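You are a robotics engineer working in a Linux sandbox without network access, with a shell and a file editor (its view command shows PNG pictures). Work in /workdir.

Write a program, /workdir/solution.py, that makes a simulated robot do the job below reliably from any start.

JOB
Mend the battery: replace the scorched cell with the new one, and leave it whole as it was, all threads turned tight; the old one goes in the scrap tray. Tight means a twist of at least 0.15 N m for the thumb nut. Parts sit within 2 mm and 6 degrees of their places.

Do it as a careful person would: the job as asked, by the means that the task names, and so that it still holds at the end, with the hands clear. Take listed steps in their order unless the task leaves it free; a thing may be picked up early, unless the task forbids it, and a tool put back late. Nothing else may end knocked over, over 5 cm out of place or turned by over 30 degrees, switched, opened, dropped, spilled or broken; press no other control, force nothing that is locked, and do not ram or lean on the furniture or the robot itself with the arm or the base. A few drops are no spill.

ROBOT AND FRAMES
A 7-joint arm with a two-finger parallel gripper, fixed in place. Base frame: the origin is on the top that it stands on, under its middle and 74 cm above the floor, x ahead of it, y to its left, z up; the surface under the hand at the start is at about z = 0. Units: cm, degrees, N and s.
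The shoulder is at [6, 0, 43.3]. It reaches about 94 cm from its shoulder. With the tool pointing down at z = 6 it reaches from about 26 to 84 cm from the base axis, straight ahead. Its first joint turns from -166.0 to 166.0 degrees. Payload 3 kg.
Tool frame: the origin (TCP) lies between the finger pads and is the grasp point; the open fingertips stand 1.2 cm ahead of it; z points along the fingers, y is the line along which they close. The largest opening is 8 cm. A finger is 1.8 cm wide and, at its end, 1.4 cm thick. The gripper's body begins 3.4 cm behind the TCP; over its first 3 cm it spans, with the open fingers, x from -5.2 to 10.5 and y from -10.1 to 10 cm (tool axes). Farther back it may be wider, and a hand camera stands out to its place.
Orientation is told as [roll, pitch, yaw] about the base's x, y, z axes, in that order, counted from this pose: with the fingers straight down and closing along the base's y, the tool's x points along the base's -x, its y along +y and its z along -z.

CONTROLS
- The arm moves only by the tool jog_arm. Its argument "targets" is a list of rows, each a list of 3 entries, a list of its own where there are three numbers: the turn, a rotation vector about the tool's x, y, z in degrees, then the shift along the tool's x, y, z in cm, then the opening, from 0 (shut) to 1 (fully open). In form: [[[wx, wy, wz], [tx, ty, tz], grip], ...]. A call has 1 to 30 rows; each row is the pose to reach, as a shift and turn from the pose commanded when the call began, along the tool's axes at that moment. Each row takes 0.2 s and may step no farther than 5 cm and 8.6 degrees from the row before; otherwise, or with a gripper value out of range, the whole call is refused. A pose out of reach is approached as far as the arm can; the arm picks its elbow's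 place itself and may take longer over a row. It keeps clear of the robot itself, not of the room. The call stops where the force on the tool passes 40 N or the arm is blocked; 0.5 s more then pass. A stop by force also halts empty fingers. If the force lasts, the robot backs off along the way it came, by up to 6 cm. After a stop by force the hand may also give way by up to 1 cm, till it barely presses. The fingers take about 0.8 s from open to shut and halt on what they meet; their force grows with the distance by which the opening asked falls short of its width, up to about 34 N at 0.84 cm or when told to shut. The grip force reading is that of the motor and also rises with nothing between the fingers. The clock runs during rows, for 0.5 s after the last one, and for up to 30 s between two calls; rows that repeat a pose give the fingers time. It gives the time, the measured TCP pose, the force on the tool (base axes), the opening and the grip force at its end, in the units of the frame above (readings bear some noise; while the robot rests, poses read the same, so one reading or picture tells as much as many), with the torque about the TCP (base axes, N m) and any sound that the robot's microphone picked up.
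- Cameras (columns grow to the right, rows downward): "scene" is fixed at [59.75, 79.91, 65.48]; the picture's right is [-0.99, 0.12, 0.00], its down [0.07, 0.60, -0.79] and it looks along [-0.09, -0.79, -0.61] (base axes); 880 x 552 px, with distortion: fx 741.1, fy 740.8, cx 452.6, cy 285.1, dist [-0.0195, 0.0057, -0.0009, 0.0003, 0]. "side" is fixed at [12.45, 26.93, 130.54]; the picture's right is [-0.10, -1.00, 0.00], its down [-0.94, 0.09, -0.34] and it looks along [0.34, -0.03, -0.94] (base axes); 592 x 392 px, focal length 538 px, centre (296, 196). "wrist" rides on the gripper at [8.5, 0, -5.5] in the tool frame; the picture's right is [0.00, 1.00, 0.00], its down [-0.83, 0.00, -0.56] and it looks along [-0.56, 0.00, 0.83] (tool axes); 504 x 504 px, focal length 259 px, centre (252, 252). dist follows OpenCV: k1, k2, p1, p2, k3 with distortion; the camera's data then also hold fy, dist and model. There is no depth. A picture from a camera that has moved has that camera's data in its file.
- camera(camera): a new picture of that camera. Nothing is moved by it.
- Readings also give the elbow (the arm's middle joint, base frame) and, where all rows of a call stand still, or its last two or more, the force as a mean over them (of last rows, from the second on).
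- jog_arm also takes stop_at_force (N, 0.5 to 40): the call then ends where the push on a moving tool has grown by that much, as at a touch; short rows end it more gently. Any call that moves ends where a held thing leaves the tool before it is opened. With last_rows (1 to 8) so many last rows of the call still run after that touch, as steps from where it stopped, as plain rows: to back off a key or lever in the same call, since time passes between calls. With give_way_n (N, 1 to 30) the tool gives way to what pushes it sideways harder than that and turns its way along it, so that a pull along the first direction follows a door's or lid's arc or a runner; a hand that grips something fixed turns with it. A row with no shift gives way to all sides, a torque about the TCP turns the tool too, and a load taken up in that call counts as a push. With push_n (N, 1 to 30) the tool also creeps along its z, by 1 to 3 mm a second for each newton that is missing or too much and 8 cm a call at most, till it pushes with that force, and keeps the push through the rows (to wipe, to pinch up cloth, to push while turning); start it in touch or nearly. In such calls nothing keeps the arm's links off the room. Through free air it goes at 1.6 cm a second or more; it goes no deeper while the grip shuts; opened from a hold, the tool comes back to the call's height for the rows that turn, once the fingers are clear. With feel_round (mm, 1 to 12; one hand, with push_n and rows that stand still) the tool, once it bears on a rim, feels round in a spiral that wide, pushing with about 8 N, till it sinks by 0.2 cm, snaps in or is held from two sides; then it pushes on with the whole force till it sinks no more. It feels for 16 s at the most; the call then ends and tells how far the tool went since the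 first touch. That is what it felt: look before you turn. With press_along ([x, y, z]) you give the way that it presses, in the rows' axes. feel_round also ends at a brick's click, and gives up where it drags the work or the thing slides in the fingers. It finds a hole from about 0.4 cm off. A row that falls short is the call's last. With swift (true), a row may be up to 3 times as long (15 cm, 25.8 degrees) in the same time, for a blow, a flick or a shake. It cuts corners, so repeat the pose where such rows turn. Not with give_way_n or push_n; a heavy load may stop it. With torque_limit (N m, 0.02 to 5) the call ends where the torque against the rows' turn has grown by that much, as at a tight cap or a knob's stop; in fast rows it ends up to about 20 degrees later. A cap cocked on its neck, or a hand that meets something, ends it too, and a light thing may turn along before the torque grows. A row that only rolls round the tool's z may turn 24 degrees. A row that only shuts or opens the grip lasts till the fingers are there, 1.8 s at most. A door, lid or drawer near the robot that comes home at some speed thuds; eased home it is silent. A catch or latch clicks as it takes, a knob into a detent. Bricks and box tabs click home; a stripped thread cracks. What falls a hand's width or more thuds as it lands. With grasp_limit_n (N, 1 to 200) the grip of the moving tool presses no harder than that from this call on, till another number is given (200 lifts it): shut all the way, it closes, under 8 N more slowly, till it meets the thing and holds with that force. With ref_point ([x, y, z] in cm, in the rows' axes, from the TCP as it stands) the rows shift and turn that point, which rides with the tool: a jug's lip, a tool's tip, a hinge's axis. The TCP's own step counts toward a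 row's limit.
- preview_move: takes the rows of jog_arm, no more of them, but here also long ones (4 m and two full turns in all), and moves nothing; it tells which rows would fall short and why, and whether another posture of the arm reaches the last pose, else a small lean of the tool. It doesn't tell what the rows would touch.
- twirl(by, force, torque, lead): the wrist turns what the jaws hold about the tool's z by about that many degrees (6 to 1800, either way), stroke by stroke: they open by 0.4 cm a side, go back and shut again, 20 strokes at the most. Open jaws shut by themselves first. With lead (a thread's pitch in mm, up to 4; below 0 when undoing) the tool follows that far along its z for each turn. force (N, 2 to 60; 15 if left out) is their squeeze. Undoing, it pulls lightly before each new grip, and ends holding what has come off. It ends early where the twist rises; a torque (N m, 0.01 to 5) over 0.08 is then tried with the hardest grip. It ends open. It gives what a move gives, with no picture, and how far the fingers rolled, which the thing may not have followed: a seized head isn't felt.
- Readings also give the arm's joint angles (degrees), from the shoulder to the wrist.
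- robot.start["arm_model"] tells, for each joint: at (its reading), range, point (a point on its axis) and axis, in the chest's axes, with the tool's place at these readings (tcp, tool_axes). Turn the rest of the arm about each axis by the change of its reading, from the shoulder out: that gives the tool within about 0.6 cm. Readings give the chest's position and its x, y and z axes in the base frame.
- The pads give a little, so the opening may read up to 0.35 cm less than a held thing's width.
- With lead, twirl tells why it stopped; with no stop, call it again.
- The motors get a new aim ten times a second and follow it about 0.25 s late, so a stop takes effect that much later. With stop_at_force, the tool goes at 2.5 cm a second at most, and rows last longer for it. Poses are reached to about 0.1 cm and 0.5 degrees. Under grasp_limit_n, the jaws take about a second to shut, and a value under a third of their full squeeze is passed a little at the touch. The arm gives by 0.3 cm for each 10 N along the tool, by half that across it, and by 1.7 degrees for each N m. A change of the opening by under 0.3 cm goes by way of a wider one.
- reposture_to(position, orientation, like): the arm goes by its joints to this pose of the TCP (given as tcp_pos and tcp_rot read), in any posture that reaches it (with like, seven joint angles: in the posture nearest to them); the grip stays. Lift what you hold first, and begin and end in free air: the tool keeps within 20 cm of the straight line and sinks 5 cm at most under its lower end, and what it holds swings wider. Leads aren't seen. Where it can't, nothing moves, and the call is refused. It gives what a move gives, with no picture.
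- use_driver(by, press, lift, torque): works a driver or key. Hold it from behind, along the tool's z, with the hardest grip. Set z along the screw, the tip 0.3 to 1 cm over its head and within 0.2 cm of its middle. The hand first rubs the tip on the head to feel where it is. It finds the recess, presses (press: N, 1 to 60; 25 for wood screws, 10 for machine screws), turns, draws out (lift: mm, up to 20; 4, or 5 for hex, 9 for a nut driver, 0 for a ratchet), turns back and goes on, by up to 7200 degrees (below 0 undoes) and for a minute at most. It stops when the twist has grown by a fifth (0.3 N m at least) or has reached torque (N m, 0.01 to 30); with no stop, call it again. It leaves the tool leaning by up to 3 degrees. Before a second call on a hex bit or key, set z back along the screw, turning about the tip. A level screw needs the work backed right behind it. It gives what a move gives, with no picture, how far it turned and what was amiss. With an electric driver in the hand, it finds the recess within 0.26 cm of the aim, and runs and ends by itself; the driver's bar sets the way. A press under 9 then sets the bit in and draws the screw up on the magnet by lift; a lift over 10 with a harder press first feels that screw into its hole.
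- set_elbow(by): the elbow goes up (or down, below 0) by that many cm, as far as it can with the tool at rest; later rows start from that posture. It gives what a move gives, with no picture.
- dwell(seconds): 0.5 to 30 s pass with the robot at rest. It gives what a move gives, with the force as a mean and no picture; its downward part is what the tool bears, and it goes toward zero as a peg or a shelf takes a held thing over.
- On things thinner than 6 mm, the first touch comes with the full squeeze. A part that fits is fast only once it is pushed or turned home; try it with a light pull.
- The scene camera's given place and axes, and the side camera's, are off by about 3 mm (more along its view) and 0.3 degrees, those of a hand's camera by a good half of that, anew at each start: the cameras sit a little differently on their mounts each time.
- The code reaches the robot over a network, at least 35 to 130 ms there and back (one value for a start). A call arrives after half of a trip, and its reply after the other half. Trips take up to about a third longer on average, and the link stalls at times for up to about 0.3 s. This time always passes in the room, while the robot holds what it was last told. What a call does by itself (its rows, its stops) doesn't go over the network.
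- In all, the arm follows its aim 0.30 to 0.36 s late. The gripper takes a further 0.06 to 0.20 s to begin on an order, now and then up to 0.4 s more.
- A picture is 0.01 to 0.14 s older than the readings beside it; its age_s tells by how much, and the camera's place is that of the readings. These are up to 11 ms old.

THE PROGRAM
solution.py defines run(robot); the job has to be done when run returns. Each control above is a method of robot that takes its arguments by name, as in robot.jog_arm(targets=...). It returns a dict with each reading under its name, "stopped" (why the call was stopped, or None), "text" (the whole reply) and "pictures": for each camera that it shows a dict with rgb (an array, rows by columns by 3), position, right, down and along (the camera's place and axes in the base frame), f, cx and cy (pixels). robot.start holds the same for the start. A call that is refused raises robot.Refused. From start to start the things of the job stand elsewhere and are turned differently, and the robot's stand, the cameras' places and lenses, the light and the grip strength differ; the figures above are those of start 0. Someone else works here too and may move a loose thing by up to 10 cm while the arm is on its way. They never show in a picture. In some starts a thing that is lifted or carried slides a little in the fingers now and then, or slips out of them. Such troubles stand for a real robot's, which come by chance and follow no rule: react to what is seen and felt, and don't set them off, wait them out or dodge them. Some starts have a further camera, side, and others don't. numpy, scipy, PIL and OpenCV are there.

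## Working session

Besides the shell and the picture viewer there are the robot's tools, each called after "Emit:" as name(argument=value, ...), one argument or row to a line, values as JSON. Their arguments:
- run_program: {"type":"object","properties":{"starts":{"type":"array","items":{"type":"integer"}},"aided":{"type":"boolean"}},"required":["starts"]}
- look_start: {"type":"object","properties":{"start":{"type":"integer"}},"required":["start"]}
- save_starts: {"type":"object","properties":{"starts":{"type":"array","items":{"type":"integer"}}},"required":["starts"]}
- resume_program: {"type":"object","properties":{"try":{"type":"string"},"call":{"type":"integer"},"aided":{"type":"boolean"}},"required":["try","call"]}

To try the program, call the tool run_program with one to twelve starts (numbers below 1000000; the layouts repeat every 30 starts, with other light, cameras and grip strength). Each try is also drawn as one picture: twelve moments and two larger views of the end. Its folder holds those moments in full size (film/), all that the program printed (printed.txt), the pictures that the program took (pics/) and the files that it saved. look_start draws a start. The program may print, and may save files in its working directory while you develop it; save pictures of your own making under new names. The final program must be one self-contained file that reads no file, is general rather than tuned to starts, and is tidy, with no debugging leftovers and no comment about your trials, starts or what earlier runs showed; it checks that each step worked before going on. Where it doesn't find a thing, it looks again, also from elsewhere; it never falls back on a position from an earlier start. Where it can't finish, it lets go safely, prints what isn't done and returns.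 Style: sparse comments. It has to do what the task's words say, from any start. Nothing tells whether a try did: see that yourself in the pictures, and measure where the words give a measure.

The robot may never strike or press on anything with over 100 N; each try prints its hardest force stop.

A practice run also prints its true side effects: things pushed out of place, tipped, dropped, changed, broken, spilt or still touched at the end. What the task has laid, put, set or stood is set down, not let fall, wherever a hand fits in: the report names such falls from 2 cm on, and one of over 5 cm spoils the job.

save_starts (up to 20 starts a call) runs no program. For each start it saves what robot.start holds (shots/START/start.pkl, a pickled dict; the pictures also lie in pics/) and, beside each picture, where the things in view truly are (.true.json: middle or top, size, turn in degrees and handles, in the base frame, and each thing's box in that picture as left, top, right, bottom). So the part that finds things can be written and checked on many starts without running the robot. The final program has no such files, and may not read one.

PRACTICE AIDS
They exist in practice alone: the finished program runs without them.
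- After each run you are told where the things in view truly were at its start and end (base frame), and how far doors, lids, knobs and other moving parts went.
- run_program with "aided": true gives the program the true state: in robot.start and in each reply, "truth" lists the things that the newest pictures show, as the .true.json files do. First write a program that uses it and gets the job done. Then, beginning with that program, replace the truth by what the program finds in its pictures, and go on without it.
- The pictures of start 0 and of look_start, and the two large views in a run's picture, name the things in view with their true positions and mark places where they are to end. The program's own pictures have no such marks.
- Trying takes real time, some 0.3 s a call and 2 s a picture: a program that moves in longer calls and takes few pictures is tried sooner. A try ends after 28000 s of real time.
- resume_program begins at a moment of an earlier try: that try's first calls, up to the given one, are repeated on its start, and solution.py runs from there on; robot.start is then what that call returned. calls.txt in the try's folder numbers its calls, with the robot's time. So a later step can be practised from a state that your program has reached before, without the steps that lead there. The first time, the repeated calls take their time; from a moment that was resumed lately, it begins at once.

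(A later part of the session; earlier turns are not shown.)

```bash
cd /workdir && cat src/e_hand.py
```

```text
# ---------------------------------------------------------------- picking and placing

Grip = namedtuple("Grip", "cost at across width depth toe")
Grasp = namedtuple("Grasp", "cost tool grip")

# Where to grip a part, in its own frame. `depth` is how far that point lies ahead of the TCP, and
# `toe` how far the fingertips must stay above the part's lowest point.
GRIPS = {
    "nut": [Grip(0, (0, 0, 0.235), Y, 2.25, 0.485, 0.13)],
    "new cell": [Grip(5 * (2.6 - z), (0, 0, z), Y, 1.82, 0.35, 0.15) for z in (2.6, 1.3, 0, -1.3, -2.6)],
    "old cell": [Grip(cost, (0, 0, z), Y, 1.82, 0.35, 0.15) for cost, z in ((0, 2.6), (1, 0), (2, -2.6))],
    "plate": [Grip(0, (0, 0, 0.6), Y, 1.6, 0.82, 0.33)]
    + [Grip(60 + abs(x), (x, 0, 0), Y, 2.4, 0.7, 0.1) for x in (0, -3, 3)],
    "cover": [Grip(3 * abs(x) + 8 * (2 - z), (x, 0, z), Y, 3.8, 0.3, 0.3) for x in (0, -2, 2, -4, 4, -6, 6) for z in (2, -2)]
    + [Grip(0, (x, y, 0), Z, 6.5, 0.3, 0.3) for x in (-6.9, 6.9) for y in (-1.3, 1.3)],
}
SPARE = 1.3


def turning_steps(thing):
    """The part's directions that should point up after one more move, on its way to standing upright."""
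    up = thing.pose[2, :3]
    if thing.kind in ROUND:
        aside = up * (1, 1, 0) if abs(up[2]) < 0.98 else thing.pose[1, :3] * (1, 1, 0)
        halfway = [apply(pose(turn=turn * Z), aside / norm(aside)) for turn in range(0, 360, 45)]
    else:
        halfway = [X, -X] if thing.kind == "cover" else []
    return [way for way in [Z] + halfway if angle(way, up) < 125 and way[2] > up[2] - 0.3]


class Hand:
    def __init__(self, bench):
        self.bench, self.arm = bench, bench.arm
        self.as_seen = self.bias = np.eye(4)

    # -- planning

    def grasps(self, thing, up):
        """Tool poses that grip the thing as it lies and could set it down with `up` on top, the plainest first."""
        bench, out = self.bench, []
        sky, bottom, points = thing.pose[2, :3], thing.bottom(), thing.points()
        spins = (0, 180)
        if thing.kind in ROUND:
            spins = bearing(sky if abs(sky[2]) < 0.99 else bench.frame[:3, 0] @ thing.pose[:3, :3]) + np.arange(0, 360, 15)
        for grip, spin in itertools.product(GRIPS[thing.kind], spins):
            frame = pose(grip.at, swing(Y, grip.across)) @ pose(turn=spin * Z)
            hand = hand_shape(grip.width + SPARE)
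            for pitch in range(0, 360, 10) if abs(frame[:3, 1] @ sky) < 0.6 else ():
                local = frame @ pose(turn=pitch * Y) @ DOWN @ pose(-grip.depth * Z)
                now, later = angle(-local[:3, 2], sky), angle(-local[:3, 2], up)
                if now > 52 or later > 72:
                    continue
                tool = thing.pose @ local
                lift = max(0, bottom + grip.toe - Thing("hand", tool, hand[:6]).bottom())
                tool = moved(tool, lift * Z)
                if lift < 0.8 and Thing("hand", tool, hand[6:]).distance(points) > 0.4:
                    cost = grip.cost + max(now, 0.8 * later) + abs(yaw_and_lean(tool)[0] - bench.yaw) / 20
                    out.append(Grasp(cost + 30 * abs(tool[2, 1]), tool, grip))
        return sorted(out, key=lambda grasp: grasp.cost)

    def choose_grasp(self, thing, up, usable):
        """The plainest grasp that the hand has room for, and whose pose of the part in the hand is usable."""
        bench, grasps = self.bench, self.grasps(thing, up)
        for margin in (0.7, 0.3, 0.12) if thing in bench.loose else (0.2,):
            for grasp in list(grasps):
                if bench.can_lower(grasp.tool, grasp.grip.width + SPARE, thing, margin):
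                    if usable(inverse(grasp.tool) @ thing.pose):
                        return grasp
                    grasps = [other for other in grasps if other is not grasp]
        return None

    def free_places(self, thing):
        """Poses on the board, the handiest first."""
        bench, out = self.bench, []
        for x, y in itertools.product(np.arange(-28, 29, 2.0), np.arange(-13.5, 14, 1.5)):
            at = bench.spot(x, y, 0)
            reach = norm((at - SHOULDER)[:2])
            cost = norm((at - thing.at)[:2]) + 3 * max(0, 44 - reach, reach - 68) + 1.5 * max(0, abs(y) - 10)
            cost += 3 * (y * bench.front < 0)
            if thing is not bench.new_cell:
                cost += 1.5 * max(0, 13 - norm((at - bench.new_cell.at)[:2]))
            if 35 < reach < 75 and (abs(x) > 11 or abs(y) > 6):
                out += [(cost + abs(turn) / 30, x, y, turn) for turn in (0, 90, -90)]
        return [bench.frame @ pose((x, y, 0), turn * Z) for _, x, y, turn in sorted(out)]

    @staticmethod
    def holding_at(place, in_hand, up=Z):
        """The tool pose that holds a part at a place with `up` on top, the hand turned as the place is."""
        tool = with_up(up) @ inverse(in_hand)
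        return place @ pose(turn=-yaw_and_lean(tool)[0] * Z) @ tool

    def parking(self, thing, in_hand, up):
        """A tool pose that sets the part down on the bare board, or None."""
        bench = self.bench
        opening = GRIPS[thing.kind][0].width + SPARE if abs(in_hand[1, 2]) < 0.7 else FULL_OPENING
        level = self.holding_at(np.eye(4), in_hand, up)
        level = moved(level, (BOARD_TOP - thing.posed(level @ in_hand).bottom()) * Z)
        if not bench.clears_ground(bench.frame @ level, opening):
            return None
        for room, place in itertools.product((2.5, 1.2), self.free_places(thing)):
            tool = place @ level
            load = thing.posed(tool @ in_hand)
            if (bench.on_board(load.corners(), 1.0).all() and bench.gap(load, [thing]) > room
                    and bench.can_lower(tool, opening, thing, room * 0.6)):
                return tool
        return None

    # -- picking

    def reach_for(self, thing, up=Z, usable=lambda in_hand: True):
        """Looks at the thing again and brings the open fingers round it. Returns the grasp, or None if there is none."""
        arm, bench = self.arm, self.bench
        for _ in range(5):
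            bench.find_lost()
            grasp = self.choose_grasp(thing, up, usable)
            if grasp is None:
                return None
            bench.travel(at_height(grasp.tool, max(OVER_PACK, grasp.tool[2, 3] + 3.5)))
            pictures = [bench.look()]
            if not bench.recheck(pictures + [bench.look("scene")]):
                break
        else:
            raise Setback("things do not stay where they were")
        relative = inverse(thing.pose) @ grasp.tool
        arm.jaws(grasp.grip.width + SPARE)
        arm.move(moved(grasp.tool, 3.5 * Z))
        pictures.append(bench.look())
        place, quality = refine(thing, pictures, bench.others(thing), FLAT, spans=(12, 7, 4, 2.5, 2))
        if thing not in bench.loose:
            place = place if norm(place[:3, 3] - thing.at) < 0.2 else thing.pose
        elif quality < 0.4 or bench.evidence(thing, pictures[1:]).share(place) < 0.55:
            bench.lose(thing)
            raise Setback("it is not where it was")
        thing.pose, tool = place, place @ relative
        if thing.kind == "new cell" and tilt(thing) < 20 and white_ring(thing, pictures) < -0.5:
            thing.pose = place @ pose(turn=180 * X)
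            raise Setback("it stands on its head")
        arm.move(moved(tool, 2.8 * Z))
        if not arm.creep(moved(tool, 0.1 * Z), 4) and not arm.creep(moved(tool, 0.1 * Z), 4):
            if arm.tool[2, 3] > tool[2, 3] + 0.3:
                if thing in bench.loose:
                    bench.lose(thing)
                raise Setback("the hand met something on its way down")
            tool = at_height(tool, arm.tool[2, 3] + 0.05)
        arm.settle(tool)
        return grasp

    def pick(self, thing, up=Z, usable=lambda in_hand: True):
        """Grips the thing and lifts it clear; says whether there was a way to."""
        arm, bench = self.arm, self.bench
        grasp = self.reach_for(thing, up, usable)
        if grasp is None:
            return False
        arm.jaws(0)
        if not -0.45 < arm.opening - grasp.grip.width < 0.2:
            arm.jaws(max(arm.opening, grasp.grip.width) + SPARE)
            bench.lose(thing)
            raise Setback("the fingers did not close on it")
        self.take(thing, grasp.grip)
        self.lift()
        return True

    def take(self, thing, grip):
        """Notes how a thing that has just been gripped sits in the hand."""
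        arm, bench = self.arm, self.bench
        arm.grip, arm.held_width, bench.held = 0.0, arm.opening, thing
        between = inverse(arm.tool) @ thing.pose @ pose(grip.at)
        if thing.kind in ROUND:
            squared = swing(between[:3, 2], between[:3, 2] * (1, 0, 1))
        else:
            across = between[:3, :3] @ grip.across
            squared = swing(across, across * Y)
        bench.in_hand = moved(between, -between[1, 3] * Y, squared) @ inverse(pose(grip.at))
        thing.pose = arm.tool @ bench.in_hand
        place, quality = refine(thing, [bench.look()], bench.others(thing), BETWEEN_PADS, arm.tool[:3, :3])
        self.as_seen = inverse(arm.tool) @ place
        # One view judges a small round part's distance poorly, so for these only changes of the view count.
        if quality > 0.5 and (thing.kind not in ROUND or norm(place[:3, 3] - thing.at) > 0.45):
            bench.in_hand = self.as_seen
        self.bias = bench.in_hand @ inverse(self.as_seen)
        if thing not in bench.loose:
            bench.loose.append(thing)

    def check_load(self):
        """Looks whether the held thing has slid between the pads, and follows it."""
        bench, tool = self.bench, self.arm.tool
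        picture, others = bench.look(), bench.others(bench.held)
        seen = bench.held.posed(tool @ self.as_seen)
        x, y, z = tool[:3, :3].T
        _, best = refine(seen, [picture], others, (0.004, 0.004, 0.004, 0.03, 0.03, 0.03), spans=(2, 2))
        best += 0.12
        _, far = bench.evidence(bench.held, [picture]).climb(seen.pose, [(0.4 * x, 0 * Z), (0.4 * z, 0 * Z), (0 * Z, 5 * y)])
        for start, spans in ((seen.pose, (7, 4, 2.5, 2)), (seen.pose, (24, 16, 10, 7, 4, 2.5, 2)), (far, (16, 10, 7, 4, 2.5, 2))):
            place, quality = refine(seen.posed(start), [picture], others, BETWEEN_PADS, tool[:3, :3], spans)
            if quality > best:
                best, self.as_seen = quality + 0.03, inverse(tool) @ place
                bench.in_hand = self.bias @ self.as_seen
        bench.held.pose = tool @ bench.in_hand
        return picture

    def lift(self):
        """Draws the load straight up, gently, till it is off the ground and off the pack."""
        arm, bench = self.arm, self.bench
        load = bench.held.posed(arm.tool @ bench.in_hand)
        height = 1.5
        while height < 12 and bench.gap(load.posed(moved(load.pose, height * Z))) < 0.9:
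            height += 0.5
        top = moved(arm.aim, height * Z)
        if not any(arm.creep(top, force) for force in (6, 9, 12, 12)):
            raise Setback("it sticks")

    # -- placing

    def set_down(self, planner):
        """Carries the load to the tool pose that the planner gives, feels for the ground and lets go."""
        arm, bench = self.arm, self.bench
        tool = None
        for _ in range(5):
            bench.recheck([self.check_load(), bench.look("scene")])
            before, tool = tool, planner(bench.in_hand)
            if tool is None:
                raise Setback("there is no room to set it down")
            if before is not None and max(span_between(before, tool)) < 6:
                break
            bench.travel(at_height(tool, max(tool[2, 3] + 5, 13)))
        bench.travel(at_height(tool, arm.aim[2, 3]))
        arm.move(moved(tool, 2.0 * Z))
        if arm.creep(moved(tool, 0.5 * Z), 3) or arm.creep(moved(tool, 0.5 * Z), 3):
            arm.creep(moved(tool, -1.0 * Z), 2.5, 0.12)
        if arm.tool[2, 3] > tool[2, 3] + 1.6:
            raise Setback("something is in the way")
        self.check_load()
        self.let_go()

    def let_go(self):
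        arm = self.arm
        self.bench.held = None
        arm.jaws(arm.opening + SPARE)
        self.rise()

    def rise(self):
        arm = self.arm
        arm.creep(moved(arm.aim, 2.5 * Z), 6)
        if arm.aim[2, 3] < OVER_PACK:
            arm.move(at_height(arm.aim, OVER_PACK))

    def park(self, up=Z):
        thing = self.bench.held
        self.set_down(lambda in_hand: self.parking(thing, in_hand, up))
        askew = swing(thing.pose[:3, :3] @ up, Z)
        thing.pose = resting(thing.posed(moved(thing.pose, turn=askew)))
        if norm(askew) > 8:
            self.bench.lose(thing)

    def tidy(self, thing):
        """Moves a part to a free place, turning it as far toward upright as one grasp allows."""
        for up in turning_steps(thing):
            if self.pick(thing, up, lambda in_hand: self.parking(thing, in_hand, up) is not None):
                self.park(up)
                return
        raise Failure(f"the hand cannot get at the {thing.kind}")

    def recover(self):
        """Gets the hand free again after a setback."""
        arm, bench = self.arm, self.bench
        if bench.held and not arm.held_width:
            bench.held.pose = arm.tool @ bench.in_hand
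            bench.lose(bench.held)
            bench.held = None
            arm.call("dwell", seconds=3)
        if bench.held:
            self.lift()
            self.check_load()
            rests = turning_steps(bench.held) + RESTS[bench.held.kind]
            self.park(next((up for up in rests if self.parking(bench.held, bench.in_hand, up) is not None), Z))
        else:
            self.rise()


BETWEEN_PADS = (0.3, 0.04, 0.3, 0.5, 6, 0.7)
```

```bash
cd /workdir && cat src/f_job.py src/z_dev.py
```

```text
# ---------------------------------------------------------------- the job

THREAD_MM, TIGHTEN_NM = 0.8, 0.24
# How far above its seat a part first comes between others and meets its studs or well, how far off it
# may be there, and the height of that mouth in the part's own frame.
Entry = namedtuple("Entry", "clear meets leeway mouth")
ENTRIES = {"nut": Entry(0.9, 0.9, 0.1, -0.7), "new cell": Entry(6.5, 2.0, 0.1, -3.25),
           "plate": Entry(2.9, 2.9, 0.14, 0), "cover": Entry(7.4, 1.15, 0.14, 3.25)}
OFFSETS = np.stack(np.meshgrid(*[np.arange(-0.6, 0.61, 0.03)] * 2), -1).reshape(-1, 2)


class Job:
    def __init__(self, robot):
        self.arm = Arm(robot)
        self.bench = Bench(self.arm)
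        self.hand = Hand(self.bench)
        self.plate = self.old_cell = None
        self.cells, self.seats = [], {}

    def seat(self, thing):
        return self.bench.holder.pose @ pose((self.seats.get(thing, 0), 0, SEAT[thing.kind]))

    def on_seat(self, thing):
        off = apply(inverse(self.seat(thing)), thing.at)
        return norm(off[:2]) < 0.35 and abs(off[2]) < (0.75 if thing.kind == "nut" else 0.3) and tilt(thing) < 7

    def find_lost(self, thing):
        """Finds whatever has strayed; a part that fell back into its place no longer counts as loose."""
        bench = self.bench
        bench.find_lost()
        if thing in bench.loose and self.on_seat(thing):
            bench.loose.remove(thing)
            thing.pose = at_height(self.seat(thing), thing.at[2]) if thing.kind == "nut" else self.seat(thing)

    def survey(self):
        bench = self.bench
        bench.survey()
        self.seats = dict(zip(bench.nuts, (-STUD_X, STUD_X)))
        self.plate = Thing("plate", bench.frame @ pose(SEAT["plate"] * Z))
        self.cells = [Thing("cell", bench.frame @ pose((i * WELL_PITCH, 0, SEAT["cell"]))) for i in range(-2, 3)]
        bench.things += [self.plate] + self.cells

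    # -- taking apart

    def unscrew(self, nut):
        arm, hand = self.arm, self.hand
        grasp = hand.reach_for(nut)
        if grasp is None:
            raise Failure("the hand cannot get at a thumb nut")
        for _ in range(7):
            if "come off" in arm.call("twirl", by=-1800, force=30, lead=-THREAD_MM):
                break
        else:
            raise Failure("a thumb nut does not come off")
        nut.pose = at_height(nut.pose, arm.tool[2, 3] - grasp.grip.at[2] - grasp.grip.depth)
        hand.take(nut, grasp.grip)
        hand.lift()

    def remove(self, thing):
        bench, hand = self.bench, self.hand
        self.find_lost(thing)
        if thing in bench.loose:
            if thing.bottom() > BOARD_TOP + 0.2 or bench.gap(thing, [thing]) < 1.2:
                hand.tidy(thing)
            return
        if thing.kind == "nut":
            self.unscrew(thing)
        elif not hand.pick(thing):
            raise Failure(f"the hand cannot get at the {thing.kind}")
        hand.park()

    def find_scorched(self):
        bench = self.bench
        picture = bench.look_from(bench.spot(0, 0, OVER_PACK), bench.yaw - 90 * bench.front)
        green = [sample(picture.mask("green"), picture.project(apply(cell.pose, [
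            (x, 0.8 * bench.front, z) for x in (-0.3, 0, 0.3) for z in np.arange(0, 2.9, 0.2)]))[None]).mean()
            for cell in self.cells]
        order = np.argsort(green)
        if green[order[1]] - green[order[0]] < 0.25:
            raise Failure("no cell looks scorched")
        self.old_cell = self.cells[order[0]]
        self.old_cell.kind, self.old_cell.solids = "old cell", SHAPES["old cell"]
        self.seats[self.old_cell] = self.seats[bench.new_cell] = (order[0] - 2) * WELL_PITCH

    def tray_place(self, in_hand):
        """A tool pose that lays the old cell in the tray as flat as the hand can, or None."""
        bench, cell = self.bench, self.old_cell
        slant = np.degrees(np.arctan2(in_hand[0, 2], -in_hand[2, 2]))
        options = []
        for steep, side, turn, shift in itertools.product((0, 10, 22, 30, 37, 90, 50), (1, -1), range(0, 360, 30),
                                                          (0, -1.2, 1.2, -2.5, 2.5)):
            lean = (side * steep - slant) % 180 - 90
            cost = (110 if steep == 50 else steep) + 0.5 * abs(lean) + 12 * abs(np.sin(np.radians(turn))) + 2 * abs(shift)
            if abs(lean) < 65:
                options.append((cost, lean, turn, shift))
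        for _, lean, turn, shift in sorted(options):
            tool = pose(turn=turn * Z) @ DOWN @ pose(turn=-lean * Y)
            load = cell.posed(tool @ in_hand)
            tool = moved(tool, (shift - load.at[0], -load.at[1], TRAY_FLOOR - load.bottom()))
            inside = (abs(cell.posed(tool @ in_hand).corners()[:, :2]) < (4.9, 3.3)).all()
            tool = at_height(bench.tray.pose, bench.tray.bottom() - BOARD_TOP) @ tool
            if inside and bench.can_lower(tool, 3.2, cell, 0.1) and bench.hand_fits(moved(tool, 0.5 * Z), 3.2, cell, 0.5):
                return tool
        return None

    def in_tray(self):
        corners = apply(inverse(self.bench.tray.pose), self.old_cell.corners())
        return (abs(corners[:, :2]) < (6.1, 4.35)).all() and corners[:, 2].min() < -0.4

    def scrap(self):
        bench, hand, cell = self.bench, self.hand, self.old_cell
        for _ in range(5):
            self.find_lost(cell)
            if self.in_tray():
                return
            if hand.pick(cell, cell.pose[2, :3], lambda in_hand: self.tray_place(in_hand) is not None):
                hand.set_down(self.tray_place)
                self.arm.call("dwell", seconds=2)
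                bench.lose(cell)
            else:
                hand.tidy(cell)
        raise Failure("the old cell does not stay in the tray")

    # -- putting together

    def find_studs(self):
        bench = self.bench
        pictures = [bench.look_from(bench.spot(x, 0, OVER_PACK), bench.yaw + turn) for x, turn in ((0, -90), (0, 0), (9, 0))]
        place, quality = refine(bench.holder.posed(bench.frame), pictures, bench.others(bench.holder),
                                (0.06, 0.06, 0.001, 0.001, 0.001, 0.4), spans=(4, 2.5, 2))
        if quality > 0.5:
            bench.holder.pose = place

    def seating(self, thing, in_hand):
        seat = self.seat(thing)
        return self.hand.holding_at(seat, in_hand) if thing.kind in ROUND else seat @ inverse(in_hand)

    def can_seat(self, thing, in_hand):
        tool = self.seating(thing, in_hand)
        return (norm(yaw_and_lean(tool)[1]) < (3 if thing.kind == "nut" else 25) and in_hand[2, 3] > 0.4
                and self.bench.can_lower(tool, GRIPS[thing.kind][0].width + SPARE, thing, 0.1))

    def insert(self):
        """Lowers the held part onto its seat; where it meets a rim instead, tries again a little to the side."""
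        arm, bench, hand = self.arm, self.bench, self.hand
        thing = bench.held
        entry, seat = ENTRIES[thing.kind], self.seat(thing)
        slack = 0.45 * (thing.kind == "nut")

        def tool_at(height, offset=(0, 0)):
            return moved(self.seating(thing, bench.in_hand), seat[:3, :3] @ (*offset, height))

        def mouth():
            return apply(inverse(seat) @ arm.tool @ bench.in_hand, entry.mouth * Z) - entry.mouth * Z

        hand.check_load()
        bench.travel(tool_at(entry.clear + 2.0))
        hand.check_load()
        if entry.clear > entry.meets:
            arm.settle(tool_at(entry.clear + 0.6))
            if not any(arm.creep(tool_at(entry.meets + 0.6), 3.5) for _ in range(2)):
                raise Setback("it does not go in")
        odds = 1 / (1 + ((OFFSETS / (0.13, 0.09)) ** 2).sum(1)) ** 1.5
        for _ in range(14):
            if thing.kind != "new cell":
                hand.check_load()
            offset = OFFSETS[odds.argmax()]
            arm.settle(tool_at(entry.meets + 0.3, offset), apply(bench.in_hand, entry.mouth * Z))
            for height, force, step in ((entry.meets - 0.5, 4, 0.1), (0.4, 6, 0.3), (-0.5, 5, 0.12)):
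                target = tool_at(height, offset)
                if target[2, 3] < arm.aim[2, 3] and not arm.creep(target, force, step):
                    if mouth()[2] < slack + 0.15 or not arm.creep(target, force + 2, step):
                        break
            if thing.kind == "new cell" and abs(mouth()[2] - entry.meets) < 0.25:
                arm.follow([arm.aim] * 2, push_n=6, feel_round=4, press_along=(-arm.aim[2, :3]).tolist())
                arm.aim = arm.tool
            if mouth()[2] < slack + 0.25:
                return
            odds *= 1 - 0.97 * np.exp(-(norm(OFFSETS - mouth()[:2], axis=1) / entry.leeway) ** 4)
            arm.creep(at_height(arm.aim, max(arm.aim[2, 3] + 0.3, tool_at(entry.meets + 0.5)[2, 3])), 10)
        raise Setback("it does not go in")

    def refit(self, thing):
        bench, hand = self.bench, self.hand
        for _ in range(5):
            self.find_lost(thing)
            if thing not in bench.loose:
                return
            if tilt(thing) < 45:
                self.find_studs()
            if hand.pick(thing, Z, lambda in_hand: self.can_seat(thing, in_hand)):
                self.insert()
                bench.loose.remove(thing)
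                if thing.kind != "nut":
                    hand.let_go()
                thing.pose = self.seat(thing)
            else:
                hand.tidy(thing)
        raise Failure(f"the {thing.kind} cannot be stood upright")

    def screw_on(self, nut):
        arm, bench = self.arm, self.bench
        self.refit(nut)
        if bench.held is None:
            self.hand.reach_for(nut)
        bench.held = arm.held_width = None
        for _ in range(6):
            if arm.call("twirl", by=1800, force=30, lead=THREAD_MM, torque=TIGHTEN_NM):
                break
        arm.jaws(3.6)
        self.hand.rise()

    def leave(self):
        bench = self.bench
        bench.look_from(bench.spot(0, 0, 24), bench.yaw)

    # -- the whole

    def steps(self):
        bench = self.bench
        return [
            ("find the battery, the new cell and the tray", self.survey),
            ("take off the first thumb nut", lambda: self.remove(bench.nuts[0])),
            ("take off the second thumb nut", lambda: self.remove(bench.nuts[1])),
            ("take off the cover", lambda: self.remove(bench.cover)),
            ("take off the contact plate", lambda: self.remove(self.plate)),
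            ("find the scorched cell", self.find_scorched),
            ("put the scorched cell in the scrap tray", self.scrap),
            ("put in the new cell", lambda: self.refit(bench.new_cell)),
            ("put back the contact plate", lambda: self.refit(self.plate)),
            ("put back the cover", lambda: self.refit(bench.cover)),
            ("screw the first thumb nut tight", lambda: self.screw_on(bench.nuts[0])),
            ("screw the second thumb nut tight", lambda: self.screw_on(bench.nuts[1])),
            ("check the work and stand clear", self.leave),
        ]

    def persist(self, step):
        for attempt in range(8):
            try:
                if attempt:
                    self.hand.recover()
                return step()
            except Setback as why:
                last = why
        raise Failure(str(last))


def run(robot):
    job = Job(robot)
    steps = job.steps()
    while steps:
        try:
            job.persist(steps[0][1])
        except Failure as why:
            print(f"Stopped: {why}. Not done: {'; '.join(name for name, _ in steps)}.")
            job.arm.held_width = None
            job.bench.look(); job.bench.look_on()
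            return
        steps.pop(0)
    print("The battery is mended.")


# ---- development harness
import json as _json, sys as _sys, traceback as _tb, os as _os, time as _time
_L = open(_os.environ.get('DEVLOG', 'log.txt'), 'w')
np.set_printoptions(precision=2, suppress=True, linewidth=200)
def log(*a):
    _L.write(' '.join(map(str, a)) + '\n'); _L.flush()
class _Proxy:
    def __init__(s, robot):
        s.r = robot; s.start = robot.start; s.Refused = robot.Refused; s.n = 0; s.seen = {}
        s.J = open(_os.environ.get('DEVJ', 'replies.txt'), 'w'); s.save('start', {}, robot.start)
    def save(s, name, k, o):
        d = {a: b for a, b in o.items() if a != 'pictures'}
        d['pics'] = {c: [np.array(p['position']).tolist(), p['age_s'], int(np.asarray(p['rgb'], np.int64).sum())] for c, p in o.get('pictures', {}).items()}
        s.J.write(_json.dumps([name, k, d], default=lambda v: np.asarray(v).tolist()) + '\n'); s.J.flush()
    def __getattr__(s, name):
        def f(**k):
            o = getattr(s.r, name)(**k); s.n += 1; s.save(name, k, o)
            st = '/'.join([fr.name for fr in _tb.extract_stack()[:-1] if fr.name not in ('run', '<module>', '_run_code', '_run_module_as_main', 'mend', 'call', 'follow', 'picture', 'g', '<lambda>', '<listcomp>', 'persist')])
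            if name == 'camera': log(s.n, st, k['camera'])
            elif 'tcp_pos' in o:
                extra = [l[:110] for l in o['text'].split('\n') if not l.startswith(('time', 'tcp_', 'contact_f', 'wrist_t', 'opening', 'gripper_f', 'joint', 'elbow', 'chest', 'mean f', 'stops so', 'joints allow'))]
                log(s.n, st, name[:5], 't', o['time'], o['tcp_pos'], o['tcp_rot'], 'op', o['opening'], 'Fz', o['contact_force'][2], 'j5', o['joint angles'][4:6], '|'.join(extra).split(': the force on the tool changed')[0])
            else: log(s.n, st, name, o['text'].replace('\n', '|'))
            if 'truth' in o and name == 'camera':
                t = o['truth']; t = t['things'] if isinstance(t, dict) else t
                for q in t:
                    if 'centre' not in q or q['name'] in ('leaflet', 'grey work board'): continue
                    v = np.r_[q['centre'], q['tilt']/10]; old = s.seen.setdefault(q['name'], [])
                    if not any(abs(v - w).max() < .15 for w in old[-{'battery cell': 9, 'thumb nut': 30}.get(q['name'], 1):]):
                        old.append(v); log('   TRUTH', q['name'], q['centre'], 'yaw', q['yaw'], 'tilt', q['tilt'])
            return o
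        return f
def _after(cls, name, show):
    old = getattr(cls, name)
    def g(self, *a, **k):
        t = _time.process_time(); r = old(self, *a, **k); m = show(self, r, *a)
        if m is not None: log('   #', name, m, 'cpu %.1f' % (_time.process_time() - t))
        return r
    setattr(cls, name, g)
def _d(t): return f"{t.kind} {t.at} yaw {bearing(t.pose[:3, 0]):.1f} up {t.pose[:3, 2]}"
_refine = refine
def refine(thing, *a, **k):
    p, q = _refine(thing, *a, **k); log('   . refine', _d(thing.posed(p)), 'd', p[:3, 3] - thing.at, 'q %.2f' % q); return p, q
_after(Bench, 'survey', lambda s, r: '; '.join(_d(t) for t in s.things) + str({c: (e[:3, 3], turn_of(e)) for c, e in s.errors.items()}))
_after(Bench, 'recheck', lambda s, r, *a: ('CHANGED ' + '; '.join(_d(t) for t in s.loose) + ' lost ' + str([t.kind for t in s.lost])) if r else None)
_after(Bench, 'search', lambda s, r, t: 'FOUND ' + _d(t))
def _ih(s, r, *a):
    new = getattr(s, '_last', None) is not s.bench.in_hand; s._last = s.bench.in_hand
    return f"{'' if a else 'SLID '}{_d(s.bench.held)} in hand {s.bench.in_hand[:3, 3]} {swing(-Z, s.bench.in_hand[:3, 2])}" if new else None
_after(Hand, 'check_load', _ih); _after(Hand, 'take', _ih)
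_wr = white_ring
def white_ring(*a):
    v = _wr(*a); log('   . white_ring', a[2:], v); return v
def _init(self, *a):
    Exception.__init__(self, *a); log('   !!', type(self).__name__, *a)
Setback.__init__ = Failure.__init__ = _init
_run = run
def run(robot):
    _run(_Proxy(robot)); log('END cpu', _time.process_time())
```

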